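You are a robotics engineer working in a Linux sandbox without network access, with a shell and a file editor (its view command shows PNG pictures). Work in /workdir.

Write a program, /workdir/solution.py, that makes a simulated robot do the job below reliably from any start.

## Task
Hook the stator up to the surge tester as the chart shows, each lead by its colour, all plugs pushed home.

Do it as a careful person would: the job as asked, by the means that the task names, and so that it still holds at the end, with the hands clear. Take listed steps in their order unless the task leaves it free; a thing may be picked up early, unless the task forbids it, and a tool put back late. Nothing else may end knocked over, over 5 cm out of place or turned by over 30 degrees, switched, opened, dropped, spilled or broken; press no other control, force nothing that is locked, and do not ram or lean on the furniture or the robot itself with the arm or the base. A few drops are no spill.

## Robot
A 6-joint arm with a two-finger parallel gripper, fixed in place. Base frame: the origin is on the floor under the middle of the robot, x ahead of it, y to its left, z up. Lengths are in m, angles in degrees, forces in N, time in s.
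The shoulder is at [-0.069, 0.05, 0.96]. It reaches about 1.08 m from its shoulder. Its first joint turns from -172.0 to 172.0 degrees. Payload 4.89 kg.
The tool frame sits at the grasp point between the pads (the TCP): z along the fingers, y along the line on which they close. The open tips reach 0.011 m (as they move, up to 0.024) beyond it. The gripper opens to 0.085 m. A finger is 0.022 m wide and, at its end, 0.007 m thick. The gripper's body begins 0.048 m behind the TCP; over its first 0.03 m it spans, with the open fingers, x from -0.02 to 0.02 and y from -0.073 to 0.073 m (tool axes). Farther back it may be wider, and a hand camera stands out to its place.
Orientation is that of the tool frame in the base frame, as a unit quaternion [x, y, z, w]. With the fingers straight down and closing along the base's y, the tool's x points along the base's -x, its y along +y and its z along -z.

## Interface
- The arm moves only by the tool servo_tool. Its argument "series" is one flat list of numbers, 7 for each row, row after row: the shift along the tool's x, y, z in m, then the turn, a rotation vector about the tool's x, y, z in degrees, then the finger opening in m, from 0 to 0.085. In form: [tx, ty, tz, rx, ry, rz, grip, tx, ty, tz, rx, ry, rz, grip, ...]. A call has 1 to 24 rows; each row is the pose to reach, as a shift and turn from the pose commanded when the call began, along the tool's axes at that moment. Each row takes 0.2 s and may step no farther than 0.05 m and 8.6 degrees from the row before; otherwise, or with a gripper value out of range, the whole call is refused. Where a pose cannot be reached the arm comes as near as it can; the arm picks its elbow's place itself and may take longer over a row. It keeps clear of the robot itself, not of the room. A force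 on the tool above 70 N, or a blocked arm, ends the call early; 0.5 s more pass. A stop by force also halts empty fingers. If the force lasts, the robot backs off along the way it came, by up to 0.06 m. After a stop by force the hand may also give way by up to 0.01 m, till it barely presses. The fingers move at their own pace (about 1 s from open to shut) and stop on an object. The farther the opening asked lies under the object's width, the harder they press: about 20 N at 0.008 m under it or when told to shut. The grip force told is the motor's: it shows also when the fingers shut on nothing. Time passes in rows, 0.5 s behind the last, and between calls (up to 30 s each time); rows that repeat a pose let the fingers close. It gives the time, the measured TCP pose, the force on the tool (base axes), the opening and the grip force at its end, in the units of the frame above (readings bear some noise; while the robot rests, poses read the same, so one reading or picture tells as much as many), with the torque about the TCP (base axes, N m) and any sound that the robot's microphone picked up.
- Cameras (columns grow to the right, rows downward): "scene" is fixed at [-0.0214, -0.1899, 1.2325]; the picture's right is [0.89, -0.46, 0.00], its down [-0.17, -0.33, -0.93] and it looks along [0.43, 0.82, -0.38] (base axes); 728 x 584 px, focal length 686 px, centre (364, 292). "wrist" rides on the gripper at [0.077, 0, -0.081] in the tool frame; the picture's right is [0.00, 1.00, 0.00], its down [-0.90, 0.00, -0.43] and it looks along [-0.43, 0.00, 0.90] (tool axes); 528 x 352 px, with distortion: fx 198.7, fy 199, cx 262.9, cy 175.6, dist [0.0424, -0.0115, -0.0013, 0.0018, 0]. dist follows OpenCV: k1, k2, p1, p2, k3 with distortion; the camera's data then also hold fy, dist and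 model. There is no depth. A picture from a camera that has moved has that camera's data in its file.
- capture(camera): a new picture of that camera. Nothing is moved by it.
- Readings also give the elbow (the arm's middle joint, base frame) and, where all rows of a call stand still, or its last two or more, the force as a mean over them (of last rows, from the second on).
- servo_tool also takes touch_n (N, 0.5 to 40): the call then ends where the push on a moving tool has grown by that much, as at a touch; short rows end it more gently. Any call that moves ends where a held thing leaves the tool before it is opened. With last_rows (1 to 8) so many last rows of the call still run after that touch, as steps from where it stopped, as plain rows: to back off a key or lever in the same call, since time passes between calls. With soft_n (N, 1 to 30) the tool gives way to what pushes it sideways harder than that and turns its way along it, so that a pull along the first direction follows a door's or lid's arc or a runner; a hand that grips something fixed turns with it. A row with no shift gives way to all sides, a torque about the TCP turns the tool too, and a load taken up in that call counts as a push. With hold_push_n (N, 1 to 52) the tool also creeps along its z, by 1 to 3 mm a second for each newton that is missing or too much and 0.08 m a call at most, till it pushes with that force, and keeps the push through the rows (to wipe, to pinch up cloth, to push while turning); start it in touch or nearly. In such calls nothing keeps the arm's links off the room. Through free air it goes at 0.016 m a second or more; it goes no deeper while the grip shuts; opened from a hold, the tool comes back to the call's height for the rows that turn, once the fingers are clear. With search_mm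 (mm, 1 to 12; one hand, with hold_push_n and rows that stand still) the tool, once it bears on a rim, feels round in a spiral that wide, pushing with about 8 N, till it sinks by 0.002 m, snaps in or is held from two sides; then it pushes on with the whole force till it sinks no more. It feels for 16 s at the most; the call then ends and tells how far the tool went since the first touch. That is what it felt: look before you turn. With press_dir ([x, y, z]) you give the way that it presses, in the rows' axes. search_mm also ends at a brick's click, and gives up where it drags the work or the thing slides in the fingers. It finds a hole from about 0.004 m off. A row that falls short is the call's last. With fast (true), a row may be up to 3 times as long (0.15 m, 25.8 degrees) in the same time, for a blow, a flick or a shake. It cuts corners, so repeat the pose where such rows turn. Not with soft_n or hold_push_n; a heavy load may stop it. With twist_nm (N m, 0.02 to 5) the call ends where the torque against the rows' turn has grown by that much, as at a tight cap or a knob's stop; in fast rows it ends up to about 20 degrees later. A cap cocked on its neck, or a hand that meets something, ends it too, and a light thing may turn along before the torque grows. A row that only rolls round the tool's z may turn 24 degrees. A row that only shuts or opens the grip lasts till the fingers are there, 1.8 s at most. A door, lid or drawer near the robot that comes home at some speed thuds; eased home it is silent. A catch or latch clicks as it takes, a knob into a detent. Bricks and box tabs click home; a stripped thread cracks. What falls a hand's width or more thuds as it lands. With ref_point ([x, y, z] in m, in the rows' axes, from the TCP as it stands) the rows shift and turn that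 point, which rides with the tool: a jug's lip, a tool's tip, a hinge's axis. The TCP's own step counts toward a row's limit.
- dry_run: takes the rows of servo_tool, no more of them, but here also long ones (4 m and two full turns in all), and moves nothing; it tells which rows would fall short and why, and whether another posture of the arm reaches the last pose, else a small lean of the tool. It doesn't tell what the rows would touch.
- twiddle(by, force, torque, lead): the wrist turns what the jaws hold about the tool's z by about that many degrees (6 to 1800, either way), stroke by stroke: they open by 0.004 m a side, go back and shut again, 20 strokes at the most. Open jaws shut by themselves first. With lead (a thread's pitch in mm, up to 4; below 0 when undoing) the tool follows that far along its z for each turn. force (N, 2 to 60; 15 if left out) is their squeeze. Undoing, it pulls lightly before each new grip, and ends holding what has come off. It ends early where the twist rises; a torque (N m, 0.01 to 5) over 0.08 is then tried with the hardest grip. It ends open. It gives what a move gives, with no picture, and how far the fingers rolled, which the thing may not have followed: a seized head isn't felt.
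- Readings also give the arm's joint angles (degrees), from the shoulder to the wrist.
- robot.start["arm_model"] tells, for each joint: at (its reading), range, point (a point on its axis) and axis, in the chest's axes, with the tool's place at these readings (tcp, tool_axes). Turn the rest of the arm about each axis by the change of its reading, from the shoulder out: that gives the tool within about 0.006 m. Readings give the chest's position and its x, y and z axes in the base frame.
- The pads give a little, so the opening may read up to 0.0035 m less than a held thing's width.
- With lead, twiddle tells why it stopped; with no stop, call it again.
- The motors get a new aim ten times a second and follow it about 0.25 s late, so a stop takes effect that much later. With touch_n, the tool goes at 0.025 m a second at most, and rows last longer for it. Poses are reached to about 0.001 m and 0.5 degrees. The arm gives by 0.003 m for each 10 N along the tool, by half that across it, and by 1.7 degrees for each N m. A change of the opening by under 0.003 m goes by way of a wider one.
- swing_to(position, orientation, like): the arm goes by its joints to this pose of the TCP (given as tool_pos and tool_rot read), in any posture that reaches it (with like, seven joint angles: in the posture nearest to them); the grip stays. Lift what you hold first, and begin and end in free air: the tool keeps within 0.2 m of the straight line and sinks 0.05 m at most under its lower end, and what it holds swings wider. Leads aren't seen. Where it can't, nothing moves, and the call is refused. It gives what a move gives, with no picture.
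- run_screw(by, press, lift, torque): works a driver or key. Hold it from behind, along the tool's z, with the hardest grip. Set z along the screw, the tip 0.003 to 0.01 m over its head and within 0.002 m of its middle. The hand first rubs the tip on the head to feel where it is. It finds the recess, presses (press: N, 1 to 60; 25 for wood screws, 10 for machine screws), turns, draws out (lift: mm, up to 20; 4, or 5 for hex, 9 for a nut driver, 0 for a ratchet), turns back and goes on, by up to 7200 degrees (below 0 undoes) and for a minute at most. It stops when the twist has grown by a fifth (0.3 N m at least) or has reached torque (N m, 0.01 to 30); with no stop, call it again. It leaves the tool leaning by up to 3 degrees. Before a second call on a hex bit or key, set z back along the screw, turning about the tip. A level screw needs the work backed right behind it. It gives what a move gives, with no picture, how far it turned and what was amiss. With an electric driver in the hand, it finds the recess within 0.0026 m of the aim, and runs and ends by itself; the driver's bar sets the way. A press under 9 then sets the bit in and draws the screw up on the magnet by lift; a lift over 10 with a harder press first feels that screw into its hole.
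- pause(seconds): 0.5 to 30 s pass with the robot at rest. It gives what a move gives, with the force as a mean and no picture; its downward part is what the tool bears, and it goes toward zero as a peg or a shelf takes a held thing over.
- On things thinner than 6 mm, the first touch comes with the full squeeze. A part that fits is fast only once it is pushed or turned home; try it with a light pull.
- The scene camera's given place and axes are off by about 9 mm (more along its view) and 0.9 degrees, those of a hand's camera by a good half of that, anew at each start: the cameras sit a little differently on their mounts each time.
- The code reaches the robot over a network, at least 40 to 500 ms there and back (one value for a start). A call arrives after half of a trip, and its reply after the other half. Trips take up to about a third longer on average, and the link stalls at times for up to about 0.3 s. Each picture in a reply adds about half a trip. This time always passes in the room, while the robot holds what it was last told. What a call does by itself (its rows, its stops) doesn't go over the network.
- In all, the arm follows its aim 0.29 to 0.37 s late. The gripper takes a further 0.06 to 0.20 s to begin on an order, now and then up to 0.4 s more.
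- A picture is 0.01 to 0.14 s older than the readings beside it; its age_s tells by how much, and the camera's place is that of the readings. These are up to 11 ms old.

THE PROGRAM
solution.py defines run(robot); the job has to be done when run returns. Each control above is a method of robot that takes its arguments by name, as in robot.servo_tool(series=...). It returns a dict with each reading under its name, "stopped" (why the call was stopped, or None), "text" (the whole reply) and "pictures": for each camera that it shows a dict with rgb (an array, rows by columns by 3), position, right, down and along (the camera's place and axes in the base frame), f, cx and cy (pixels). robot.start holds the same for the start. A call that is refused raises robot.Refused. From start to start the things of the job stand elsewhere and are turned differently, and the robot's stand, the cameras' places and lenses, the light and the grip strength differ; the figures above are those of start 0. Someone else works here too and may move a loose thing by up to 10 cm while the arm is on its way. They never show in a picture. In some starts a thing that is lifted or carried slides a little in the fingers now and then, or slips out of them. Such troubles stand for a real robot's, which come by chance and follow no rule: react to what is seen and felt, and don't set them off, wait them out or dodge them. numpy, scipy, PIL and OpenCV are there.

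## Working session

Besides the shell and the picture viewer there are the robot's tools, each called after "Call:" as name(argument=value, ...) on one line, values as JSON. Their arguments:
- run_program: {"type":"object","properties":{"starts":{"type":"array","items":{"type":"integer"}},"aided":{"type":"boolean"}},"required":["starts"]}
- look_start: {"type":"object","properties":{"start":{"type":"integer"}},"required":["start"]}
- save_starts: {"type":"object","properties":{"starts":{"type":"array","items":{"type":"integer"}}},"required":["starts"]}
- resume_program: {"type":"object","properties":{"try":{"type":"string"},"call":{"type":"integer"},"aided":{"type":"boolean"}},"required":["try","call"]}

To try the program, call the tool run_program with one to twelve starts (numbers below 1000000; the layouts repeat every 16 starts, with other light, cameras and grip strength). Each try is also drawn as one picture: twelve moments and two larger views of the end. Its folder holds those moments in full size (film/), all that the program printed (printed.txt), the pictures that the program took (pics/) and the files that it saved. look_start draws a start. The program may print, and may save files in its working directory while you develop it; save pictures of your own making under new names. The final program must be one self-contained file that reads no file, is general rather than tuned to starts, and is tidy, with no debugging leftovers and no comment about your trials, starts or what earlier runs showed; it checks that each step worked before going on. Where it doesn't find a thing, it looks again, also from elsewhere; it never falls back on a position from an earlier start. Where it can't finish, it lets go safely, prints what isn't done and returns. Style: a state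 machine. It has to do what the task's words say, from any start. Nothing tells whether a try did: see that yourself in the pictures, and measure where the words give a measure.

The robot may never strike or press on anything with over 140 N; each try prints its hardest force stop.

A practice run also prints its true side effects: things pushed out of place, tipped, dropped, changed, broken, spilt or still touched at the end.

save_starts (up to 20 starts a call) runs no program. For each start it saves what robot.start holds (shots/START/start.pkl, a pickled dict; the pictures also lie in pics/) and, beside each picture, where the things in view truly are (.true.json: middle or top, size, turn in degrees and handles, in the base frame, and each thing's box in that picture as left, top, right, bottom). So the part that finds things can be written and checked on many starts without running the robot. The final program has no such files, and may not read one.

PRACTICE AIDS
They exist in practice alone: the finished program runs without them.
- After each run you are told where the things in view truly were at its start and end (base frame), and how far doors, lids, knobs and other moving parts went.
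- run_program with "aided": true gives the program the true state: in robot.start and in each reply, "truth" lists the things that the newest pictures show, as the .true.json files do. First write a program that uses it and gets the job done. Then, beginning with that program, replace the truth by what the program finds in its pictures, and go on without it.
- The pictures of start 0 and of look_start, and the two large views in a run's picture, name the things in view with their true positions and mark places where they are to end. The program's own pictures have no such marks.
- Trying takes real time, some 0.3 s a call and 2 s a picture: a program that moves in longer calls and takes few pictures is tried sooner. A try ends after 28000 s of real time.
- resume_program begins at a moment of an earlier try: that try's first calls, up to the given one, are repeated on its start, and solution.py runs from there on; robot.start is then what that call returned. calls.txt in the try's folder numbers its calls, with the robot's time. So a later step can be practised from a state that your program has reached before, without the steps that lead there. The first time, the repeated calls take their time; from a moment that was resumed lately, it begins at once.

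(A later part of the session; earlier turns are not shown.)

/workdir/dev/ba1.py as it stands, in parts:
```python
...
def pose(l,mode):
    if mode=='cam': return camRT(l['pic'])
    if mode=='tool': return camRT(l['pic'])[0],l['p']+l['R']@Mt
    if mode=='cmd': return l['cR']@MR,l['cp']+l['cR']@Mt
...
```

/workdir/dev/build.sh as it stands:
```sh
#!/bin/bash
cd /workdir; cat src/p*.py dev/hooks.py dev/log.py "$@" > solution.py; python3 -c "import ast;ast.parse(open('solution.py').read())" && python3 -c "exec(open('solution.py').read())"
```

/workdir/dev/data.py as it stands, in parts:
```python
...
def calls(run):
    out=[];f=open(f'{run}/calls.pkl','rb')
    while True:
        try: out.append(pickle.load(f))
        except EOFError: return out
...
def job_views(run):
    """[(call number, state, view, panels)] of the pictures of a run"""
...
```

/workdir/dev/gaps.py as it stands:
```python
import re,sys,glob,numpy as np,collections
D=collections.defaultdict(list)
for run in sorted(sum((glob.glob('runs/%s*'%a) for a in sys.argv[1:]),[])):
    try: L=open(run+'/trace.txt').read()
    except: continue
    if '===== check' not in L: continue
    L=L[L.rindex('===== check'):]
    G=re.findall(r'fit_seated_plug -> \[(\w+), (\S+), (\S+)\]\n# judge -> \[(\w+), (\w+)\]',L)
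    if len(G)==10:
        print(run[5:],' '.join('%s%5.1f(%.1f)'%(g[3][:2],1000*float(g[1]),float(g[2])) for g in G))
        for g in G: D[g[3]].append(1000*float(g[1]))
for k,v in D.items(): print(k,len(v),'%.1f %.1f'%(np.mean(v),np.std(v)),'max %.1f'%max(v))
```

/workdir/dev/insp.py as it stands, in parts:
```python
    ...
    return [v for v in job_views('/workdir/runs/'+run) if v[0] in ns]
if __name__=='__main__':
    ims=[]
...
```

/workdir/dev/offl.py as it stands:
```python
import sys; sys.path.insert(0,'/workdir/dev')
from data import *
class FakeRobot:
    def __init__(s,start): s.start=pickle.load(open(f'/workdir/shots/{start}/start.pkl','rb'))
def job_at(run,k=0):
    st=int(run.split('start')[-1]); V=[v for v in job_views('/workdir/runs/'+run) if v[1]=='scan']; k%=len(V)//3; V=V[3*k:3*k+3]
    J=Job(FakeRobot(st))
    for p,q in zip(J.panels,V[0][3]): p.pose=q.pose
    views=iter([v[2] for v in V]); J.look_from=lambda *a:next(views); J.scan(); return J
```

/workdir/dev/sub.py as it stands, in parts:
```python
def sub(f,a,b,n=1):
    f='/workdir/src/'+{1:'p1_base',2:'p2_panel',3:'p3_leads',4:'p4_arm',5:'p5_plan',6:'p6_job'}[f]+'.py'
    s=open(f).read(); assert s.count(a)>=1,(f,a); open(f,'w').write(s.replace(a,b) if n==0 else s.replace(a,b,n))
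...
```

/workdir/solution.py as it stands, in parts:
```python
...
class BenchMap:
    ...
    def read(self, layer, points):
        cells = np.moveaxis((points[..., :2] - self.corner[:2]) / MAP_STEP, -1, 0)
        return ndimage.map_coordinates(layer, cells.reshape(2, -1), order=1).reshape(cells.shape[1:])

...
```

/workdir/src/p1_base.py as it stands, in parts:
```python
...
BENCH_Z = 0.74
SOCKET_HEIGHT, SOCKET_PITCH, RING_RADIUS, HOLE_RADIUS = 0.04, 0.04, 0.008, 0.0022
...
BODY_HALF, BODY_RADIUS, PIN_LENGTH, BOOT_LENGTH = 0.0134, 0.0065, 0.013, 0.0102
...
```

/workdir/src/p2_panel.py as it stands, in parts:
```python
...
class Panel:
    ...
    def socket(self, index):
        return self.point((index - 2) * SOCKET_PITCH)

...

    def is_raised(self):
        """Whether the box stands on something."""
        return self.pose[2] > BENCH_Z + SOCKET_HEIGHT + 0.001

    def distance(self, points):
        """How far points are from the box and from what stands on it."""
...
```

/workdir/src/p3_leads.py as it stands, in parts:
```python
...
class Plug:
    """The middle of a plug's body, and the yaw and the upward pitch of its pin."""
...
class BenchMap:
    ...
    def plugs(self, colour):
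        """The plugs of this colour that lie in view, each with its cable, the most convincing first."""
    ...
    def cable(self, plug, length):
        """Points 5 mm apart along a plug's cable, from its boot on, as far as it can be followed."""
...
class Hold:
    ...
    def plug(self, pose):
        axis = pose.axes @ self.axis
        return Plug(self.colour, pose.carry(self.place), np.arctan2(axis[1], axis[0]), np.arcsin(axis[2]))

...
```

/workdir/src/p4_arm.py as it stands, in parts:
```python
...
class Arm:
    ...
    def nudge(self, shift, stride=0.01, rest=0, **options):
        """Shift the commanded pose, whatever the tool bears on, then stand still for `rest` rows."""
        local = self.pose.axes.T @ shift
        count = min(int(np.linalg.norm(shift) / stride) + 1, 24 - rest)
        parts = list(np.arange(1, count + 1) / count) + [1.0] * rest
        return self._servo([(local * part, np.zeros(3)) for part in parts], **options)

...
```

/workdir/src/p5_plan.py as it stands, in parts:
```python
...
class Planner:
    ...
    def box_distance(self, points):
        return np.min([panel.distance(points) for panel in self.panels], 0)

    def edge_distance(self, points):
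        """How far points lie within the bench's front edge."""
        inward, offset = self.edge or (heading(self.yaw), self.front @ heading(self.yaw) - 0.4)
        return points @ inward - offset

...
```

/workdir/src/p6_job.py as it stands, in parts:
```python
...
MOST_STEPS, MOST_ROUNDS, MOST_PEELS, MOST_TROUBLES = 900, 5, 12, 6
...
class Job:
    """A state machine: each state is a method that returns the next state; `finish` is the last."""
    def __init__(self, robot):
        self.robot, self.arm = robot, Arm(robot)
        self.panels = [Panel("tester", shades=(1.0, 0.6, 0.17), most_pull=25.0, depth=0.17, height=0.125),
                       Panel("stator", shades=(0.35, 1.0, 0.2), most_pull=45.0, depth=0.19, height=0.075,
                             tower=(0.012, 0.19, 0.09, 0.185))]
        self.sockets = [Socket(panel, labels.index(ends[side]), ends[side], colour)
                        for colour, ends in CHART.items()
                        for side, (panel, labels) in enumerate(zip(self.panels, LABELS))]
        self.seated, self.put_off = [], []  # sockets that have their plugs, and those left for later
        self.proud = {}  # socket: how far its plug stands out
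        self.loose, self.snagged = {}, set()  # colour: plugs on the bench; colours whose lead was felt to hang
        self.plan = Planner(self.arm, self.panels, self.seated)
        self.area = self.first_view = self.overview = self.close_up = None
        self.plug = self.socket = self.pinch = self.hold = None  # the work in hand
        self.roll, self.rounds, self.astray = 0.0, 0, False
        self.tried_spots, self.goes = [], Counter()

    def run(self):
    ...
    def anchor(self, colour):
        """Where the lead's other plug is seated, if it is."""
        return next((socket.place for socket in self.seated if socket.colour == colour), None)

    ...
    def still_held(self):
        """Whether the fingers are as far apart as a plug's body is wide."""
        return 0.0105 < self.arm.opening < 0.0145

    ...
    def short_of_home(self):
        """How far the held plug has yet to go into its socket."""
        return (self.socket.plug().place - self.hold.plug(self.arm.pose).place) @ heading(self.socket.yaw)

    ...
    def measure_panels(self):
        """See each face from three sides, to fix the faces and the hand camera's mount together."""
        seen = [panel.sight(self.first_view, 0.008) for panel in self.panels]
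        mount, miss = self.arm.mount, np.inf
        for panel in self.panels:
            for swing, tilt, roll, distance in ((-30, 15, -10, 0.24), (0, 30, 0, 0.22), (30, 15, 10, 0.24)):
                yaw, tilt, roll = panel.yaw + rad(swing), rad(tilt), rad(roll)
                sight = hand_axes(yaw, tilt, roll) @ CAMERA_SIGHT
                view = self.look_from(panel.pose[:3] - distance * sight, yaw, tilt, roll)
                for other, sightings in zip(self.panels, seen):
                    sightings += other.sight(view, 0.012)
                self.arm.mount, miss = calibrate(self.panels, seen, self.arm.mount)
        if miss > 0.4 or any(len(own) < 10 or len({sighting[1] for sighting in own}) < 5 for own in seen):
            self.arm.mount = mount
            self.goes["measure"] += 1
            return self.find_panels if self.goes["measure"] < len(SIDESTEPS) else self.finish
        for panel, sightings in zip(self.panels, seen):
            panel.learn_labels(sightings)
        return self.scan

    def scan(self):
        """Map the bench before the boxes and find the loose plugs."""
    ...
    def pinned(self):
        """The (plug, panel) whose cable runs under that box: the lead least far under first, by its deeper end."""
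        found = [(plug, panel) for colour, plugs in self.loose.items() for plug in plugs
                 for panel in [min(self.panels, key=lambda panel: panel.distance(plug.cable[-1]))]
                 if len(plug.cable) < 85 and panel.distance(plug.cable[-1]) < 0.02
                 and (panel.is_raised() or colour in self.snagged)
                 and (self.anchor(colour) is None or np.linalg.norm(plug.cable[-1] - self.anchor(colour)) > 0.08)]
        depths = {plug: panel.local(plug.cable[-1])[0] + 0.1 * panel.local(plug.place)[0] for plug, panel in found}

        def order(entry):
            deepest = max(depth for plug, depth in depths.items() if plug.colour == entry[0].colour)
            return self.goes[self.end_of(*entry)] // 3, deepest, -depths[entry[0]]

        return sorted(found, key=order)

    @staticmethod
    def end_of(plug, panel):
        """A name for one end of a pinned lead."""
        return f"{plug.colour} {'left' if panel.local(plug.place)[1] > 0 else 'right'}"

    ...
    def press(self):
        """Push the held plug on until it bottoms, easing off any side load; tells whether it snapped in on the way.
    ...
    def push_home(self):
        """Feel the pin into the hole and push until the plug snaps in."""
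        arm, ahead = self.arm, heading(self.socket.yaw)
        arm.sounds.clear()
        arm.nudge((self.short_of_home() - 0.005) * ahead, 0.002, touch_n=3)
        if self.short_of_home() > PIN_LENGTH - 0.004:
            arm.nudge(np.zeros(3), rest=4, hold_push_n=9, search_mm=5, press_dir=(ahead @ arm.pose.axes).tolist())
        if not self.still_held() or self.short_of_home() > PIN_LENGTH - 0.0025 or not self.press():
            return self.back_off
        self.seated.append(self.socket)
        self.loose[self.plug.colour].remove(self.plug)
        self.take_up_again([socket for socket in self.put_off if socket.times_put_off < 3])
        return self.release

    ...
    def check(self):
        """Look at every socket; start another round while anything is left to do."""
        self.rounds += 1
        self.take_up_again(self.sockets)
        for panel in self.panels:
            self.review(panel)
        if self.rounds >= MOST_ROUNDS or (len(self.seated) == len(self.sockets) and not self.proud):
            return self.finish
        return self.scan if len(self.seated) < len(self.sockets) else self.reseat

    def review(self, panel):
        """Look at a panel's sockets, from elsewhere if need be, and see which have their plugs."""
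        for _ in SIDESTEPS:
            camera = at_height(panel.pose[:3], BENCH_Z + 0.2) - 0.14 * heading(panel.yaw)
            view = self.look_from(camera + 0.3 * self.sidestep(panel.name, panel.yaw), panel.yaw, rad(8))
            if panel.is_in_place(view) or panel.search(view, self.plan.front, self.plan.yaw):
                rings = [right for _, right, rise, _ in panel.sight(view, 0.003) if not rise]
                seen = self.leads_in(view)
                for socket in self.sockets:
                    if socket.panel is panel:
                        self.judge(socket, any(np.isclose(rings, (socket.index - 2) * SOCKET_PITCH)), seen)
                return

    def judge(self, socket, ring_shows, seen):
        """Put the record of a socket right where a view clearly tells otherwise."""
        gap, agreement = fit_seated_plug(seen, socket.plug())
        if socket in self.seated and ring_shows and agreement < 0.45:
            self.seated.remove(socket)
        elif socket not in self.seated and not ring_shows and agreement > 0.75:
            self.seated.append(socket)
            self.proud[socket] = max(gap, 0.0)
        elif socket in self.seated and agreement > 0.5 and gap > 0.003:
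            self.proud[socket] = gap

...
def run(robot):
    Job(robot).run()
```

```bash
cd /workdir && cat > dev/t_pin.py <<'E'
import sys; sys.path.insert(0,'/workdir/dev')
from offl import *
from multiprocessing import Pool
def one(run):
    st=int(run.split('start')[-1]); V=[v for v in job_views('/workdir/runs/'+run) if v[1]=='scan']; out=[]; C=calls('/workdir/runs/'+run)
    for k in range(min(len(V)//3,9)):
        W=V[3*k:3*k+3]; J=Job(FakeRobot(0))
        for p,q in zip(J.panels,W[0][3]): p.pose=q.pose
        seated=[c[3] for c in C if c[1]=='keep' and c[2]=='job' and c[0]<=W[0][0]][-1]['seated']
        J.seated+= [s for s in J.sockets if s.label in seated]
        views=iter([v[2] for v in W]); J.look_from=lambda *a:next(views); nxt=J.scan()
        s=''
        for c,ps in J.loose.items():
            for p in ps:
                d=J.plan.box_distance(p.cable)
                if d.min()<0.025: s+=f' {c}:{d.min()*1000:.0f}@{d.argmin()}/{len(d)}'+('a' if J.anchor(c) is not None else '')
        out.append(f"{run} {k} z{[round((p.pose[2]-0.78)*1000,1) for p in J.panels]} n{len(seated)} pinned={[p.colour for p,_ in J.pinned()]} |{s}")
    return out
if __name__=='__main__':
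    runs=[os.path.basename(r) for a in sys.argv[1:] for r in sorted(glob.glob('/workdir/runs/'+a+'*'))]
    with Pool(4) as P:
        for o in P.imap(one,runs): print('\n'.join(o).replace('np.float64','').replace("'",''))
E
nproc; dev/py dev/t_pin.py 021 024
```

```text
2
021_start49 0 z[(-0.6), (4.2)] n0 pinned=[yellow, yellow, black, black] | yellow:5@52/53 yellow:6@23/24 black:4@33/41 black:9@15/16
021_start49 1 z[(-0.0), (3.6)] n0 pinned=[black] | black:4@39/40
021_start49 2 z[(-0.0), (3.6)] n0 pinned=[black, black] | black:4@16/17 black:4@39/40
021_start49 3 z[(-0.1), (3.1)] n0 pinned=[black, black] | black:5@34/35 black:5@31/33
021_start49 4 z[(0.1), (3.0)] n0 pinned=[black, black] | black:6@39/40 black:5@33/35
021_start49 5 z[(-0.1), (1.9)] n0 pinned=[] | black:5@49/90 black:5@39/90
021_start49 6 z[(-0.1), (2.1)] n2 pinned=[] | black:6@49/90 black:5@40/90
021_start49 7 z[(-0.1), (2.1)] n3 pinned=[] | yellow:7@89/90a black:5@50/90 black:7@39/90
021_start49 8 z[(-0.0), (-0.5)] n3 pinned=[] | yellow:11@89/90a black:15@49/50
021_start50 0 z[(-1.4), (2.3)] n0 pinned=[black, black] | black:4@54/55 black:4@5/30
021_start50 1 z[(-0.9), (-0.9)] n0 pinned=[] |
021_start50 2 z[(-0.9), (-0.9)] n5 pinned=[] |
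021_start50 3 z[(-0.9), (-0.9)] n5 pinned=[] |
021_start50 4 z[(-0.9), (-0.9)] n9 pinned=[] |
021_start50 5 z[(-0.9), (-0.9)] n9 pinned=[] | black:8@88/89a
021_start50 6 z[(-0.9), (-0.9)] n9 pinned=[] |
021_start50 7 z[(-0.9), (-0.9)] n9 pinned=[] |
021_start50 8 z[(-0.9), (-0.9)] n9 pinned=[] |
021_start57 0 z[(-0.3), (0.2)] n0 pinned=[] |
021_start58 0 z[(-0.9), (3.6)] n0 pinned=[yellow, yellow] | yellow:4@51/52 yellow:6@16/17
021_start58 1 z[(-0.8), (1.2)] n0 pinned=[] | yellow:6@52/90 yellow:6@40/90
021_start58 2 z[(-0.7), (1.7)] n0 pinned=[] | yellow:4@39/90 yellow:4@53/90
021_start58 3 z[(-0.6), (1.9)] n0 pinned=[] | yellow:6@50/90 yellow:7@38/90
021_start58 4 z[(-0.5), (-1.0)] n0 pinned=[] | yellow:14@42/90 yellow:15@51/90
021_start58 5 z[(-0.5), (-1.0)] n8 pinned=[] |
021_start59 0 z[(2.4), (-0.2)] n0 pinned=[yellow, yellow] | yellow:5@65/66 yellow:4@16/17
021_start59 1 z[(2.4), (-0.2)] n0 pinned=[yellow, yellow] | yellow:6@64/65 yellow:7@15/16
021_start59 2 z[(-0.6), (0.1)] n0 pinned=[] | yellow:6@65/90 yellow:6@28/90
021_start59 3 z[(-0.6), (0.1)] n0 pinned=[] |
021_start59 4 z[(-0.6), (0.1)] n9 pinned=[] |
021_start60 0 z[(0.2), (0.4)] n0 pinned=[] | green:21@34/90 green:21@61/90
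021_start60 1 z[(0.2), (0.4)] n0 pinned=[] | green:8@71/72 green:9@11/12
021_start61 0 z[(-0.7), (-0.5)] n0 pinned=[] | yellow:7@36/90 yellow:7@59/90 black:18@76/90 black:18@23/90
021_start62 0 z[(0.0), (0.5)] n0 pinned=[] | green:20@33/90 green:20@61/90 black:24@62/90 black:24@3/90
024_start81 0 z[(-0.4), (4.6)] n0 pinned=[yellow, yellow, black, black] | yellow:5@51/52 yellow:6@23/24 black:4@31/32 black:12@14/15
024_start81 1 z[(0.3), (4.6)] n0 pinned=[black] | black:4@33/39
024_start81 2 z[(0.3), (4.6)] n0 pinned=[black, black] | black:4@32/40 black:5@16/17
024_start81 3 z[(0.2), (3.4)] n0 pinned=[black, black] | black:6@35/36 black:6@28/29
024_start81 4 z[(0.2), (3.2)] n0 pinned=[black, black] | black:5@33/34 black:6@35/36
024_start81 5 z[(0.3), (2.9)] n0 pinned=[] | black:4@48/90 black:5@35/90
024_start81 6 z[(0.1), (3.1)] n5 pinned=[blue] | blue:6@82/83 black:5@36/90a
024_start81 7 z[(0.1), (3.0)] n5 pinned=[blue] | blue:5@15/16 black:4@39/79a
024_start81 8 z[(-0.2), (3.0)] n5 pinned=[] | blue:5@13/22 black:5@36/68a
024_start82 0 z[(-0.4), (3.7)] n0 pinned=[black, black] | black:5@51/54 black:3@5/29
024_start82 1 z[(0.2), (0.2)] n0 pinned=[] | black:19@89/90 black:16@2/90
024_start82 2 z[(0.3), (0.7)] n6 pinned=[] |
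024_start85 0 z[(-0.9), (-0.8)] n0 pinned=[] | black:7@59/90 black:7@35/90
024_start85 1 z[(-0.1), (-0.0)] n5 pinned=[] |
024_start86 0 z[(-1.1), (-0.8)] n0 pinned=[] |
024_start86 1 z[(-1.3), (-0.9)] n4 pinned=[] |
024_start90 0 z[(-0.7), (3.4)] n0 pinned=[yellow, yellow] | yellow:5@51/52 yellow:6@16/17
024_start90 1 z[(-0.5), (1.5)] n0 pinned=[] | yellow:7@39/90 yellow:6@52/90
024_start90 2 z[(-0.3), (1.9)] n0 pinned=[] | yellow:5@40/90 yellow:5@49/90
024_start90 3 z[(-0.5), (1.6)] n0 pinned=[] | yellow:7@36/90 yellow:7@51/90
024_start90 4 z[(-0.4), (1.9)] n1 pinned=[] | yellow:5@40/90 yellow:5@53/90
024_start90 5 z[(-0.3), (1.5)] n3 pinned=[] | yellow:7@50/90 yellow:24@33/34
024_start90 6 z[(-0.4), (1.7)] n6 pinned=[] | yellow:6@40/90 yellow:6@52/90
024_start90 7 z[(-0.4), (1.7)] n6 pinned=[yellow] | yellow:5@51/90 yellow:7@34/35
024_start90 8 z[(-0.5), (-0.9)] n6 pinned=[] | yellow:25@39/90
024_start91 0 z[(2.5), (-0.5)] n0 pinned=[yellow, yellow] | yellow:7@64/65 yellow:7@15/16
024_start91 1 z[(2.5), (-0.5)] n0 pinned=[yellow, yellow] | yellow:7@64/65 yellow:7@15/16
024_start91 2 z[(-0.4), (-0.1)] n0 pinned=[] | yellow:6@65/90 yellow:6@28/90
024_start92 0 z[(-0.1), (0.0)] n0 pinned=[] | green:21@33/90 green:21@62/90
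024_start92 1 z[(0.3), (-0.0)] n3 pinned=[] |
024_start93 0 z[(-0.5), (-0.1)] n0 pinned=[] | yellow:7@36/90 yellow:7@59/90 black:18@75/88 black:18@19/90
024_start94 0 z[(-0.2), (-0.1)] n0 pinned=[] | green:20@33/90 green:20@61/90 black:24@62/90 black:24@33/90
024_start94 1 z[(-0.2), (-0.1)] n0 pinned=[] | green:21@62/90 green:21@33/90
024_start95 0 z[(-0.7), (-0.2)] n0 pinned=[] |
```

```bash
cd /workdir && cp -r src tmp/src_024 && cat dev/sub.py && grep -n "is_raised" -r src dev/*.py && dev/py - <<'E'
import sys; sys.path.insert(0,'dev')
from sub import *
sub(2,'''    def is_raised(self):
        """Whether the box stands on something."""
        return self.pose[2] > BENCH_Z + SOCKET_HEIGHT + 0.001

''','')
sub(5,'''    def edge_distance(self, points):''','''    def is_raised(self, panel):
        """Whether a box stands on something."""
        lowest = min(other.pose[2] for other in self.panels)
        return panel.pose[2] > min(BENCH_Z + SOCKET_HEIGHT + 0.001, lowest + 0.0013)

    def edge_distance(self, points):''')
sub(6,'''        found = [(plug, panel) for colour, plugs in self.loose.items() for plug in plugs
                 for panel in [min(self.panels, key=lambda panel: panel.distance(plug.cable[-1]))]
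                 if len(plug.cable) < 85 and panel.distance(plug.cable[-1]) < 0.02
                 and (panel.is_raised() or colour in self.snagged)
                 and (self.anchor(colour) is None or np.linalg.norm(plug.cable[-1] - self.anchor(colour)) > 0.08)]
''','''        found = [(end, panel) for plugs in self.loose.values() for plug, panel in product(plugs, self.panels)
                 if (self.plan.is_raised(panel) or plug.colour in self.snagged) and (end := self.free_end(plug, panel))]
''')
sub(6,'''            return self.goes[self.end_of(*entry)] // 3, deepest, -depths[entry[0]]

        return sorted(found, key=order)
''','''            doubtful = bool(self.snagged) and entry[0].colour not in self.snagged
            return self.goes[self.end_of(*entry)] // 3, doubtful, deepest, -depths[entry[0]]

        return sorted(found, key=order)

    def free_end(self, plug, panel):
        """The plug with its cable as far as the foot of a box; None if the cable does not run there."""
        distances, anchor = panel.distance(plug.cable), self.anchor(plug.colour)
        end = Plug(plug.colour, plug.place, plug.yaw)
        if len(distances) < 85 and distances[-1] < 0.02:
            end.cable = plug.cable
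        elif distances[:85].min() < 0.009:
            end.cable = plug.cable[:np.argmax(distances < 0.009) + 2]
        else:
            return None
        is_own_plug = anchor is not None and len(end.cable) > 60 and np.linalg.norm(end.cable[-1] - anchor) < 0.08
        return None if is_own_plug else end
''')
sub(6,'''        if not self.still_held() or self.short_of_home() > PIN_LENGTH - 0.0025 or not self.press():
            return self.back_off
        self.seated.append(self.socket)
''','''        if not self.still_held() or self.short_of_home() > PIN_LENGTH - 0.0025:
            return self.back_off
        if not self.press():
            if arm.nudge(-0.005 * ahead, 0.0015, touch_n=8):
                return self.back_off
            self.proud[self.socket] = max(self.short_of_home(), 0.0)
        self.seated.append(self.socket)
        self.checked = False
''')
sub(6,'''        """Feel the pin into the hole and push until the plug snaps in."""''','''        """Feel the pin into the hole and push until the plug snaps in; one that jams there is taken afresh."""''')
sub(6,'''        self.roll, self.rounds, self.astray = 0.0, 0, False''','''        self.roll, self.rounds, self.astray, self.checked = 0.0, 0, False, False''')
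sub(6,'''        for panel in self.panels:
            self.review(panel)
        if self.rounds''','''        doubt = len(self.seated) == len(self.sockets) and not self.checked and self.rounds < MOST_ROUNDS
        for panel in self.panels:
            self.review(panel, 0.0009 if doubt else 0.0022)
        self.checked = True
        if self.rounds''')
sub(6,'''        """Look at every socket; start another round while anything is left to do."""''','''        """Look at every socket, at first with the least doubt counting; go on while anything is left to do."""''')
sub(6,'''    def review(self, panel):
        """Look at a panel's sockets, from elsewhere if need be, and see which have their plugs."""''','''    def review(self, panel, most_gap=0.0022):
        """Look at a panel's sockets, from elsewhere if need be, and see which have their plugs."""''')
sub(6,'''                        self.judge(socket, any(np.isclose(rings, (socket.index - 2) * SOCKET_PITCH)), seen)''','''                        self.judge(socket, any(np.isclose(rings, (socket.index - 2) * SOCKET_PITCH)), seen, most_gap)''')
sub(6,'''    def judge(self, socket, ring_shows, seen):''','''    def judge(self, socket, ring_shows, seen, most_gap):''')
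sub(6,'''agreement > 0.5 and gap > 0.003:''','''agreement > 0.45 and gap > most_gap:''')
E
dev/py dev/t_pin.py 024_start81 024_start90 021_start49 021_start50 024_start82 024_start91 | cut -c1-150
```

```text
def sub(f,a,b,n=1):
    f='/workdir/src/'+{1:'p1_base',2:'p2_panel',3:'p3_leads',4:'p4_arm',5:'p5_plan',6:'p6_job'}[f]+'.py'
    s=open(f).read(); assert s.count(a)>=1,(f,a); open(f,'w').write(s.replace(a,b) if n==0 else s.replace(a,b,n))
def between(f,a,b,new):
    """replace from the start of a up to (not including) b"""
    f='/workdir/src/'+{1:'p1_base',2:'p2_panel',3:'p3_leads',4:'p4_arm',5:'p5_plan',6:'p6_job'}[f]+'.py'
    s=open(f).read(); i=s.index(a); j=s.index(b,i+1) if b else len(s); open(f,'w').write(s[:i]+new+s[j:])
src/p6_job.py:340:                 and (panel.is_raised() or colour in self.snagged)
src/p2_panel.py:54:    def is_raised(self):
024_start81 0 z[(-0.4), (4.6)] n0 pinned=[yellow, yellow, black, black] | yellow:5@51/52 yellow:6@23/24 black:4@31/32 black:12@14/15
024_start81 1 z[(0.3), (4.6)] n0 pinned=[black] | black:4@33/39
024_start81 2 z[(0.3), (4.6)] n0 pinned=[black, black] | black:4@32/40 black:5@16/17
024_start81 3 z[(0.2), (3.4)] n0 pinned=[black, black] | black:6@35/36 black:6@28/29
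024_start81 4 z[(0.2), (3.2)] n0 pinned=[black, black] | black:5@33/34 black:6@35/36
024_start81 5 z[(0.3), (2.9)] n0 pinned=[black, black] | black:4@48/90 black:5@35/90
024_start81 6 z[(0.1), (3.1)] n5 pinned=[blue, black] | blue:6@82/83 black:5@36/90a
024_start81 7 z[(0.1), (3.0)] n5 pinned=[black, blue] | blue:5@15/16 black:4@39/79a
024_start81 8 z[(-0.2), (3.0)] n5 pinned=[black, blue] | blue:5@13/22 black:5@36/68a
024_start90 0 z[(-0.7), (3.4)] n0 pinned=[yellow, yellow] | yellow:5@51/52 yellow:6@16/17
024_start90 1 z[(-0.5), (1.5)] n0 pinned=[yellow, yellow] | yellow:7@39/90 yellow:6@52/90
024_start90 2 z[(-0.3), (1.9)] n0 pinned=[yellow, yellow] | yellow:5@40/90 yellow:5@49/90
024_start90 3 z[(-0.5), (1.6)] n0 pinned=[yellow, yellow] | yellow:7@36/90 yellow:7@51/90
024_start90 4 z[(-0.4), (1.9)] n1 pinned=[yellow, yellow] | yellow:5@40/90 yellow:5@53/90
024_start90 5 z[(-0.3), (1.5)] n3 pinned=[yellow] | yellow:7@50/90 yellow:24@33/34
024_start90 6 z[(-0.4), (1.7)] n6 pinned=[yellow, yellow] | yellow:6@40/90 yellow:6@52/90
024_start90 7 z[(-0.4), (1.7)] n6 pinned=[yellow, yellow] | yellow:5@51/90 yellow:7@34/35
024_start90 8 z[(-0.5), (-0.9)] n6 pinned=[] | yellow:25@39/90
021_start49 0 z[(-0.6), (4.2)] n0 pinned=[yellow, yellow, black, black] | yellow:5@52/53 yellow:6@23/24 black:4@33/41 black:9@15/16
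021_start49 1 z[(-0.0), (3.6)] n0 pinned=[black] | black:4@39/40
021_start49 2 z[(-0.0), (3.6)] n0 pinned=[black, black] | black:4@16/17 black:4@39/40
021_start49 3 z[(-0.1), (3.1)] n0 pinned=[black, black] | black:5@34/35 black:5@31/33
021_start49 4 z[(0.1), (3.0)] n0 pinned=[black, black] | black:6@39/40 black:5@33/35
021_start49 5 z[(-0.1), (1.9)] n0 pinned=[black, black] | black:5@49/90 black:5@39/90
021_start49 6 z[(-0.1), (2.1)] n2 pinned=[black, black] | black:6@49/90 black:5@40/90
021_start49 7 z[(-0.1), (2.1)] n3 pinned=[black, black] | yellow:7@89/90a black:5@50/90 black:7@39/90
021_start49 8 z[(-0.0), (-0.5)] n3 pinned=[] | yellow:11@89/90a black:15@49/50
021_start50 0 z[(-1.4), (2.3)] n0 pinned=[black, black] | black:4@54/55 black:4@5/30
021_start50 1 z[(-0.9), (-0.9)] n0 pinned=[] |
021_start50 2 z[(-0.9), (-0.9)] n5 pinned=[] |
021_start50 3 z[(-0.9), (-0.9)] n5 pinned=[] |
021_start50 4 z[(-0.9), (-0.9)] n9 pinned=[] |
021_start50 5 z[(-0.9), (-0.9)] n9 pinned=[] | black:8@88/89a
021_start50 6 z[(-0.9), (-0.9)] n9 pinned=[] |
021_start50 7 z[(-0.9), (-0.9)] n9 pinned=[] |
021_start50 8 z[(-0.9), (-0.9)] n9 pinned=[] |
024_start82 0 z[(-0.4), (3.7)] n0 pinned=[black, black] | black:5@51/54 black:3@5/29
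024_start82 1 z[(0.2), (0.2)] n0 pinned=[] | black:19@89/90 black:16@2/90
024_start82 2 z[(0.3), (0.7)] n6 pinned=[] |
024_start91 0 z[(2.5), (-0.5)] n0 pinned=[yellow, yellow] | yellow:7@64/65 yellow:7@15/16
024_start91 1 z[(2.5), (-0.5)] n0 pinned=[yellow, yellow] | yellow:7@64/65 yellow:7@15/16
024_start91 2 z[(-0.4), (-0.1)] n0 pinned=[] | yellow:6@65/90 yellow:6@28/90
```

```bash
cd /workdir && dev/build.sh && python3 -c "import ast;ast.parse(open('solution.py').read())" && awk 'length>120' src/*.py | wc -l; cat dev/st.py | head -30
```

```text
0
import sys,re
S=dict(inspect='i',grasp='g',carry='c',sight_socket='s',aim='a',push_home='p',release='r',choose='',scan='SCAN',give_back='GB',put_down='PD',find_panels='FP',measure_panels='MP',find_bench='FB',back_off='BO',draw_out='DRAW',postpone='POST')
for run in sys.argv[1:]:
    out=[];n=0;last=None
    for l in open(f'/workdir/runs/{run}/trace.txt'):
        if l[0].isdigit(): n=int(l.split()[0])
        elif l.startswith('# ====='):
            w=l.split(); st=w[2]; lab=w[3] if len(w)>4 else ''
            if st=='choose': last=None; continue
            if last is None and st=='inspect': out.append(f'| {lab}@{n}'); last=lab
            s=S.get(st,st.upper()); out.append(s+(f'@{n}' if s not in 'i g c s a p r PD'.split() else ''))
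    out=out[:400]
    print(run,(' '.join(out).replace('i g c s a p r','ok').replace('i g c s a','igcsa').replace('i g c s','igcs').replace('i g c','igc'))[:1800])
```

Call:
run_program(starts=[97,106,98,107,113,122])

```text
start 97: the program ran to its end; ended at 1176 s after 547 calls; force stops 0; side effects: none; picture: runs/025_start97/film.png
truly, at the start (base frame, m): red test lead middle [0.312, -0.536, 0.743]; red test plug middle [0.494, -0.353, 0.746], turned -42.0 degrees; red test plug middle [0.129, -0.718, 0.746], turned -40.0 degrees; yellow test lead middle [0.327, -0.688, 0.743]; yellow test plug middle [0.468, -0.472, 0.746], turned -39.0 degrees; yellow test plug middle [0.195, -0.91, 0.746], turned 148.0 degrees; blue test lead middle [0.264, -0.526, 0.743]; blue test plug middle [0.439, -0.337, 0.746], turned -41.0 degrees; blue test plug middle [0.087, -0.714, 0.746], turned 128.0 degrees; black test lead middle [0.387, -0.695, 0.743]; black test plug middle [0.521, -0.474, 0.746], turned -29.0 degrees; black test plug middle [0.253, -0.915, 0.746], turned 0.0 degrees; green test lead middle [0.361, -0.534, 0.743]; green test plug middle [0.541, -0.349, 0.746], turned -42.0 degrees; green test plug middle [0.18, -0.718, 0.746], turned 123.0 degrees
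truly, at the end (base frame, m): red test lead middle [0.376, -0.512, 0.757]; red test plug middle [0.579, -0.492, 0.78], turned -137.0 degrees; red test plug middle [0.32, -0.689, 0.78], turned -143.0 degrees; yellow test lead middle [0.341, -0.57, 0.755]; yellow test plug middle [0.55, -0.521, 0.78], turned -133.0 degrees; yellow test plug middle [0.265, -0.747, 0.78], turned 48.0 degrees; blue test lead middle [0.354, -0.501, 0.757]; blue test plug middle [0.522, -0.549, 0.78], turned -113.0 degrees; blue test plug middle [0.375, -0.631, 0.78], turned -137.0 degrees; black test lead middle [0.341, -0.61, 0.755]; black test plug middle [0.494, -0.578, 0.78], turned -132.0 degrees; black test plug middle [0.293, -0.718, 0.78], turned -133.0 degrees; green test lead middle [0.355, -0.552, 0.756]; green test plug middle [0.466, -0.606, 0.78], turned -135.0 degrees; green test plug middle [0.348, -0.66, 0.78], turned -134.0 degrees; stator contact block middle [0.398, -0.763, 0.831], turned -134.0 degrees
All ten plugs are home.
10 seated; {'scan': 7, 'free_lead': 6, 'peel': 5, 'inspect': 11, 'reseat': 1, 'check': 1} pushes 10 last finish

start 106: the program ran to its end; ended at 1046 s after 432 calls; force stops 0; side effects: none; picture: runs/025_start106/film.png
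truly, at the start (base frame, m): red test lead middle [0.344, 0.528, 0.743]; red test plug middle [0.343, 0.786, 0.746], turned 3.0 degrees; red test plug middle [0.343, 0.27, 0.746], turned 6.0 degrees; yellow test lead middle [0.495, 0.394, 0.744]; yellow test plug middle [0.488, 0.636, 0.746], turned -22.0 degrees; yellow test plug middle [0.564, 0.152, 0.746], turned 16.0 degrees; blue test lead middle [0.43, 0.618, 0.743]; blue test plug middle [0.433, 0.874, 0.746], turned 2.0 degrees; blue test plug middle [0.426, 0.364, 0.747], turned -24.0 degrees; black test lead middle [0.413, 0.485, 0.744]; black test plug middle [0.419, 0.74, 0.746], turned 178.0 degrees; black test plug middle [0.417, 0.229, 0.746], turned -1.0 degrees; green test lead middle [0.382, 0.495, 0.743]; green test plug middle [0.377, 0.753, 0.746], turned 3.0 degrees; green test plug middle [0.385, 0.237, 0.746], turned 166.0 degrees
truly, at the end (base frame, m): red test lead middle [0.389, 0.539, 0.757]; red test plug middle [0.502, 0.701, 0.78], turned 148.0 degrees; red test plug middle [0.496, 0.374, 0.78], turned 85.0 degrees; yellow test lead middle [0.43, 0.483, 0.759]; yellow test plug middle [0.503, 0.661, 0.78], turned -85.0 degrees; yellow test plug middle [0.484, 0.295, 0.78], turned 77.0 degrees; blue test lead middle [0.435, 0.594, 0.76]; blue test plug middle [0.504, 0.621, 0.78], turned -90.0 degrees; blue test plug middle [0.509, 0.453, 0.78], turned 84.0 degrees; black test lead middle [0.418, 0.487, 0.754]; black test plug middle [0.505, 0.581, 0.78], turned -91.0 degrees; black test plug middle [0.49, 0.335, 0.78], turned 83.0 degrees; green test lead middle [0.37, 0.481, 0.759]; green test plug middle [0.506, 0.541, 0.78], turned -87.0 degrees; green test plug middle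 [0.503, 0.414, 0.78], turned 86.0 degrees; stator contact block middle [0.602, 0.357, 0.831], turned -99.0 degrees
All ten plugs are home.
10 seated; {'scan': 3, 'free_lead': 2, 'peel': 2, 'inspect': 12, 'draw_out': 1, 'check': 1} pushes 10 last finish

start 98: the program ran to its end; ended at 1059 s after 517 calls; force stops 0; side effects: none; picture: runs/025_start98/film.png
truly, at the start (base frame, m): red test lead middle [0.306, 0.515, 0.743]; red test plug middle [0.305, 0.259, 0.746], turned 6.0 degrees; yellow test lead middle [0.367, 0.51, 0.743]; yellow test plug middle [0.367, 0.768, 0.746], turned 2.0 degrees; yellow test plug middle [0.367, 0.252, 0.746], turned 177.0 degrees; blue test lead middle [0.243, 0.463, 0.743]; blue test plug middle [0.24, 0.205, 0.746], turned 156.0 degrees; black test lead middle [0.428, 0.465, 0.743]; black test plug middle [0.428, 0.722, 0.746], turned -4.0 degrees; black test plug middle [0.442, 0.209, 0.746], turned -178.0 degrees; green test lead middle [0.265, 0.593, 0.743]; green test plug middle [0.311, 0.347, 0.746], turned -153.0 degrees; stator contact block middle [0.533, 0.374, 0.833], turned -87.0 degrees; small rotor middle [0.41, 0.075, 0.807], turned -90.0 degrees; stator frame middle [0.515, 0.075, 0.77], turned -90.0 degrees
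truly, at the end (base frame, m): red test lead middle [0.34, 0.539, 0.758]; red test plug middle [0.46, 0.711, 0.78], turned 87.0 degrees; red test plug middle [0.425, 0.369, 0.78], turned 98.0 degrees; yellow test lead middle [0.36, 0.478, 0.756]; yellow test plug middle [0.462, 0.671, 0.78], turned -85.0 degrees; yellow test plug middle [0.429, 0.289, 0.78], turned 94.0 degrees; blue test lead middle [0.314, 0.535, 0.759]; blue test plug middle [0.465, 0.632, 0.78], turned -86.0 degrees; blue test plug middle [0.421, 0.449, 0.78], turned 93.0 degrees; black test lead middle [0.331, 0.467, 0.755]; black test plug middle [0.467, 0.592, 0.78], turned -85.0 degrees; black test plug middle [0.427, 0.329, 0.78], turned 116.0 degrees; green test lead middle [0.32, 0.499, 0.757]; green test plug middle [0.469, 0.552, 0.78], turned -89.0 degrees; green test plug middle [0.423, 0.409, 0.78], turned 93.0 degrees; stator contact block middle [0.532, 0.374, 0.831], turned -87.0 degrees
All ten plugs are home.
10 seated; {'scan': 2, 'free_lead': 1, 'peel': 1, 'inspect': 19, 'draw_out': 4, 'tow': 1, 'put_down': 2, 'check': 1} pushes 10 last finish

start 107: the program ran to its end; ended at 968 s after 471 calls; force stops 0; side effects: none; picture: runs/025_start107/film.png
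truly, at the start (base frame, m): red test lead middle [0.354, 0.539, 0.744]; red test plug middle [0.424, 0.778, 0.746], turned -33.0 degrees; red test plug middle [0.348, 0.284, 0.746], turned 179.0 degrees; yellow test lead middle [0.49, 0.626, 0.743]; yellow test plug middle [0.502, 0.882, 0.746], turned 178.0 degrees; yellow test plug middle [0.492, 0.369, 0.746], turned 1.0 degrees; blue test lead middle [0.326, 0.644, 0.744]; blue test plug middle [0.344, 0.898, 0.746], turned -180.0 degrees; blue test plug middle [0.323, 0.387, 0.746], turned -5.0 degrees; black test lead middle [0.461, 0.526, 0.743]; black test plug middle [0.448, 0.784, 0.746], turned 8.0 degrees; black test plug middle [0.49, 0.271, 0.746], turned -172.0 degrees; green test lead middle [0.35, 0.605, 0.743]; green test plug middle [0.308, 0.86, 0.746], turned 7.0 degrees; green test plug middle [0.392, 0.351, 0.746], turned 176.0 degrees; small rotor middle [0.46, 0.125, 0.807], turned -90.0 degrees
truly, at the end (base frame, m): red test lead middle [0.391, 0.546, 0.757]; red test plug middle [0.472, 0.73, 0.78], turned 105.0 degrees; red test plug middle [0.526, 0.416, 0.78], turned 95.0 degrees; yellow test lead middle [0.432, 0.494, 0.754]; yellow test plug middle [0.484, 0.692, 0.78], turned 105.0 degrees; yellow test plug middle [0.531, 0.336, 0.78], turned -89.0 degrees; blue test lead middle [0.377, 0.569, 0.759]; blue test plug middle [0.496, 0.654, 0.78], turned -70.0 degrees; blue test plug middle [0.521, 0.496, 0.78], turned -86.0 degrees; black test lead middle [0.411, 0.492, 0.756]; black test plug middle [0.508, 0.615, 0.78], turned -67.0 degrees; black test plug middle [0.528, 0.376, 0.78], turned -149.0 degrees; green test lead middle [0.408, 0.553, 0.76]; green test plug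 middle [0.52, 0.577, 0.78], turned -80.0 degrees; green test plug middle [0.523, 0.456, 0.78], turned 94.0 degrees; stator contact block middle [0.633, 0.423, 0.831], turned -86.0 degrees
All ten plugs are home.
10 seated; {'scan': 4, 'free_lead': 3, 'peel': 2, 'inspect': 14, 'draw_out': 1, 'tow': 1, 'check': 1} pushes 10 last finish

start 113: the program ran to its end; ended at 1329 s after 606 calls; force stops 0; side effects: none; picture: runs/025_start113/film.png
truly, at the start (base frame, m): red test lead middle [0.312, -0.536, 0.743]; red test plug middle [0.494, -0.353, 0.746], turned -42.0 degrees; red test plug middle [0.129, -0.718, 0.746], turned -40.0 degrees; yellow test lead middle [0.327, -0.688, 0.743]; yellow test plug middle [0.468, -0.472, 0.746], turned -39.0 degrees; yellow test plug middle [0.195, -0.91, 0.746], turned 148.0 degrees; blue test lead middle [0.264, -0.526, 0.743]; blue test plug middle [0.439, -0.337, 0.746], turned -41.0 degrees; blue test plug middle [0.087, -0.714, 0.746], turned 128.0 degrees; black test lead middle [0.387, -0.695, 0.743]; black test plug middle [0.521, -0.474, 0.746], turned -29.0 degrees; black test plug middle [0.253, -0.915, 0.746], turned 0.0 degrees; green test lead middle [0.361, -0.534, 0.743]; green test plug middle [0.541, -0.349, 0.746], turned -42.0 degrees; green test plug middle [0.18, -0.718, 0.746], turned 123.0 degrees; fan cowl middle [-0.007, -0.884, 0.755], turned -135.0 degrees
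truly, at the end (base frame, m): red test lead middle [0.371, -0.516, 0.757]; red test plug middle [0.579, -0.492, 0.78], turned -135.0 degrees; red test plug middle [0.319, -0.689, 0.78], turned 51.0 degrees; yellow test lead middle [0.343, -0.581, 0.759]; yellow test plug middle [0.551, -0.521, 0.78], turned -134.0 degrees; yellow test plug middle [0.264, -0.748, 0.78], turned 54.0 degrees; blue test lead middle [0.357, -0.498, 0.758]; blue test plug middle [0.523, -0.549, 0.78], turned -125.0 degrees; blue test plug middle [0.374, -0.632, 0.78], turned -134.0 degrees; black test lead middle [0.35, -0.6, 0.756]; black test plug middle [0.495, -0.577, 0.78], turned -135.0 degrees; black test plug middle [0.292, -0.719, 0.78], turned -134.0 degrees; green test lead middle [0.36, -0.537, 0.761]; green test plug middle [0.467, -0.606, 0.78], turned -137.0 degrees; green test plug middle [0.347, -0.661, 0.78], turned 48.0 degrees; stator contact block middle [0.397, -0.763, 0.831], turned -133.0 degrees
All ten plugs are home.
10 seated; {'scan': 7, 'free_lead': 6, 'peel': 5, 'inspect': 13, 'back_off': 1, 'give_back': 1, 'put_down': 2, 'tow': 1, 'check': 1} pushes 11 last finish

start 122: the program ran to its end; ended at 1245 s after 617 calls; force stops 0; side effects: none; picture: runs/025_start122/film.png
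truly, at the start (base frame, m): red test lead middle [0.344, 0.528, 0.743]; red test plug middle [0.343, 0.786, 0.746], turned 3.0 degrees; red test plug middle [0.343, 0.27, 0.746], turned 6.0 degrees; yellow test lead middle [0.495, 0.394, 0.744]; yellow test plug middle [0.488, 0.636, 0.746], turned -22.0 degrees; yellow test plug middle [0.564, 0.152, 0.746], turned 16.0 degrees; blue test lead middle [0.43, 0.618, 0.743]; blue test plug middle [0.433, 0.874, 0.746], turned 2.0 degrees; blue test plug middle [0.426, 0.364, 0.747], turned -24.0 degrees; black test lead middle [0.413, 0.485, 0.744]; black test plug middle [0.419, 0.74, 0.746], turned 178.0 degrees; black test plug middle [0.417, 0.229, 0.746], turned -1.0 degrees; green test lead middle [0.382, 0.495, 0.743]; green test plug middle [0.377, 0.753, 0.746], turned 3.0 degrees; green test plug middle [0.385, 0.237, 0.746], turned 166.0 degrees; small rotor middle [0.46, 0.075, 0.807], turned -90.0 degrees
truly, at the end (base frame, m): red test lead middle [0.389, 0.536, 0.759]; red test plug middle [0.502, 0.701, 0.78], turned -96.0 degrees; red test plug middle [0.497, 0.375, 0.78], turned -110.0 degrees; yellow test lead middle [0.397, 0.485, 0.757]; yellow test plug middle [0.503, 0.661, 0.78], turned -87.0 degrees; yellow test plug middle [0.484, 0.296, 0.78], turned -101.0 degrees; blue test lead middle [0.44, 0.593, 0.761]; blue test plug middle [0.504, 0.621, 0.78], turned -94.0 degrees; blue test plug middle [0.509, 0.454, 0.78], turned 87.0 degrees; black test lead middle [0.39, 0.479, 0.762]; black test plug middle [0.505, 0.581, 0.78], turned -91.0 degrees; black test plug middle [0.49, 0.335, 0.78], turned 86.0 degrees; green test lead middle [0.402, 0.487, 0.754]; green test plug middle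 [0.506, 0.541, 0.78], turned -89.0 degrees; green test plug middle [0.503, 0.414, 0.78], turned 83.0 degrees; stator contact block middle [0.602, 0.357, 0.831], turned -99.0 degrees
All ten plugs are home.
10 seated; {'scan': 4, 'free_lead': 3, 'peel': 2, 'inspect': 21, 'back_off': 2, 'give_back': 1, 'put_down': 4, 'postpone': 1, 'check': 1} pushes 12 last finish
```

```bash
cd /workdir && python3 dev/st.py 025_start97 025_start98 025_start106 025_start107 025_start113 025_start122; python3 dev/gaps.py 025 | head -6
```

```text
025_start97 FB@0 FP@0 MP@3 SCAN@17 FREE_LEAD@23 PEEL@23 FP@40 SCAN@43 FREE_LEAD@49 SCAN@59 FREE_LEAD@66 PEEL@66 FP@108 SCAN@111 FREE_LEAD@117 PEEL@117 FP@140 SCAN@143 FREE_LEAD@149 PEEL@149 FP@183 SCAN@186 FREE_LEAD@192 PEEL@192 FP@211 SCAN@214 | FRAME@220 ok | V@250 ok | B@281 ok | TH@312 i ok RESEAT@347 r | C@359 ok | W@388 ok | U@420 ok | SENSE@450 ok | EARTH@479 ok | A@510 ok CHECK@538 FINISH@546
025_start98 FB@0 FP@3 MP@6 SCAN@21 FREE_LEAD@27 PEEL@27 FP@47 SCAN@50 | TH@56 i DRAW@59 i DRAW@77 i DRAW@95 i DRAW@113 i g TOW@140 i ok | V@191 ok | SENSE@223 i g PD ok | U@271 ok | B@302 i ok | EARTH@335 ok | FRAME@367 i g PD ok | W@416 ok | A@449 ok | C@480 ok CHECK@510 FINISH@516
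025_start106 FB@0 FP@0 MP@3 SCAN@16 FREE_LEAD@22 PEEL@22 FP@56 SCAN@59 FREE_LEAD@65 PEEL@65 FP@88 SCAN@91 | B@97 i DRAW@100 ok | TH@141 ok | W@171 ok | C@202 ok | SENSE@232 ok | V@262 i ok | FRAME@297 ok | EARTH@328 ok | U@361 ok | A@392 ok CHECK@423 FINISH@431
025_start107 FB@0 FP@0 MP@3 SCAN@17 FREE_LEAD@23 SCAN@34 FREE_LEAD@41 PEEL@41 FP@52 SCAN@55 FREE_LEAD@61 PEEL@61 FP@103 SCAN@106 | SENSE@112 i DRAW@115 i g TOW@139 ok | V@184 ok | TH@218 i ok | A@251 ok | B@281 i ok | C@319 ok | EARTH@345 ok | FRAME@373 ok | U@401 ok | W@432 ok CHECK@462 FINISH@470
025_start113 FB@0 FP@0 MP@3 SCAN@18 FREE_LEAD@24 PEEL@24 FP@39 SCAN@42 FREE_LEAD@48 SCAN@59 FREE_LEAD@66 PEEL@66 FP@109 SCAN@112 FREE_LEAD@118 PEEL@118 FP@139 SCAN@142 FREE_LEAD@148 PEEL@148 FP@181 SCAN@184 FREE_LEAD@190 PEEL@190 FP@211 SCAN@214 | V@220 ok | TH@250 ok | FRAME@282 ok | U@313 ok | B@344 igcsa p BO@366 c s a GB@371 PD ok | C@407 ok | W@435 ok | SENSE@465 i g PD i TOW@484 ok | EARTH@538 ok | A@568 ok CHECK@597 FINISH@605
025_start122 FB@0 FP@0 MP@3 SCAN@15 FREE_LEAD@21 SCAN@33 FREE_LEAD@40 PEEL@40 FP@72 SCAN@75 FREE_LEAD@81 PEEL@81 FP@100 SCAN@103 | B@109 igcsa p BO@137 c s a p BO@147 GB@148 PD ok | TH@184 ok | W@215 i i g PD ok | C@265 ok | SENSE@300 ok | FRAME@331 ok | EARTH@363 ok | V@393 i i g PD i g PD i g i g i g i g i g POST@522 | U@522 ok | V@549 ok | A@577 ok CHECK@608 FINISH@616
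025_start106 A -1.5(1.0) B -1.3(1.0) C -0.4(1.0) SE -1.6(1.0) EA -1.2(1.0) U -0.7(1.0) V -0.8(1.0) W -0.1(1.0) TH  0.3(0.7) FR -0.4(1.0)
025_start107 A -0.5(1.0) B -0.0(1.0) C  0.4(1.0) SE -0.6(1.0) EA -0.5(1.0) U  0.3(1.0) V -0.4(1.0) W  0.3(1.0) TH  0.8(0.7) FR  0.4(1.0)
025_start113 A -1.7(1.0) B -1.5(1.0) C -0.7(1.0) SE -1.2(1.0) EA -0.9(1.0) U -0.1(1.0) V -0.4(1.0) W  0.1(1.0) TH  0.5(0.6) FR -0.3(1.0)
025_start122 A -2.0(1.0) B -1.6(1.0) C -0.8(1.0) SE -1.6(1.0) EA -1.9(1.0) U -1.1(1.0) V -1.5(0.8) W -0.6(1.0) TH  0.2(0.6) FR -1.0(1.0)
025_start97 A -1.3(1.0) B -1.5(1.0) C -0.6(1.0) SE -1.0(1.0) EA -0.9(1.0) U -1.1(1.0) V -1.6(1.0) W -0.7(1.0) TH -0.1(0.7) FR -1.0(1.0)
025_start98 A -1.6(1.0) B -1.4(1.0) C -0.5(1.0) SE -1.5(1.0) EA -0.8(1.0) U -0.4(1.0) V -1.1(1.0) W -0.2(1.0) TH  0.7(0.6) FR -0.2(1.0)
```

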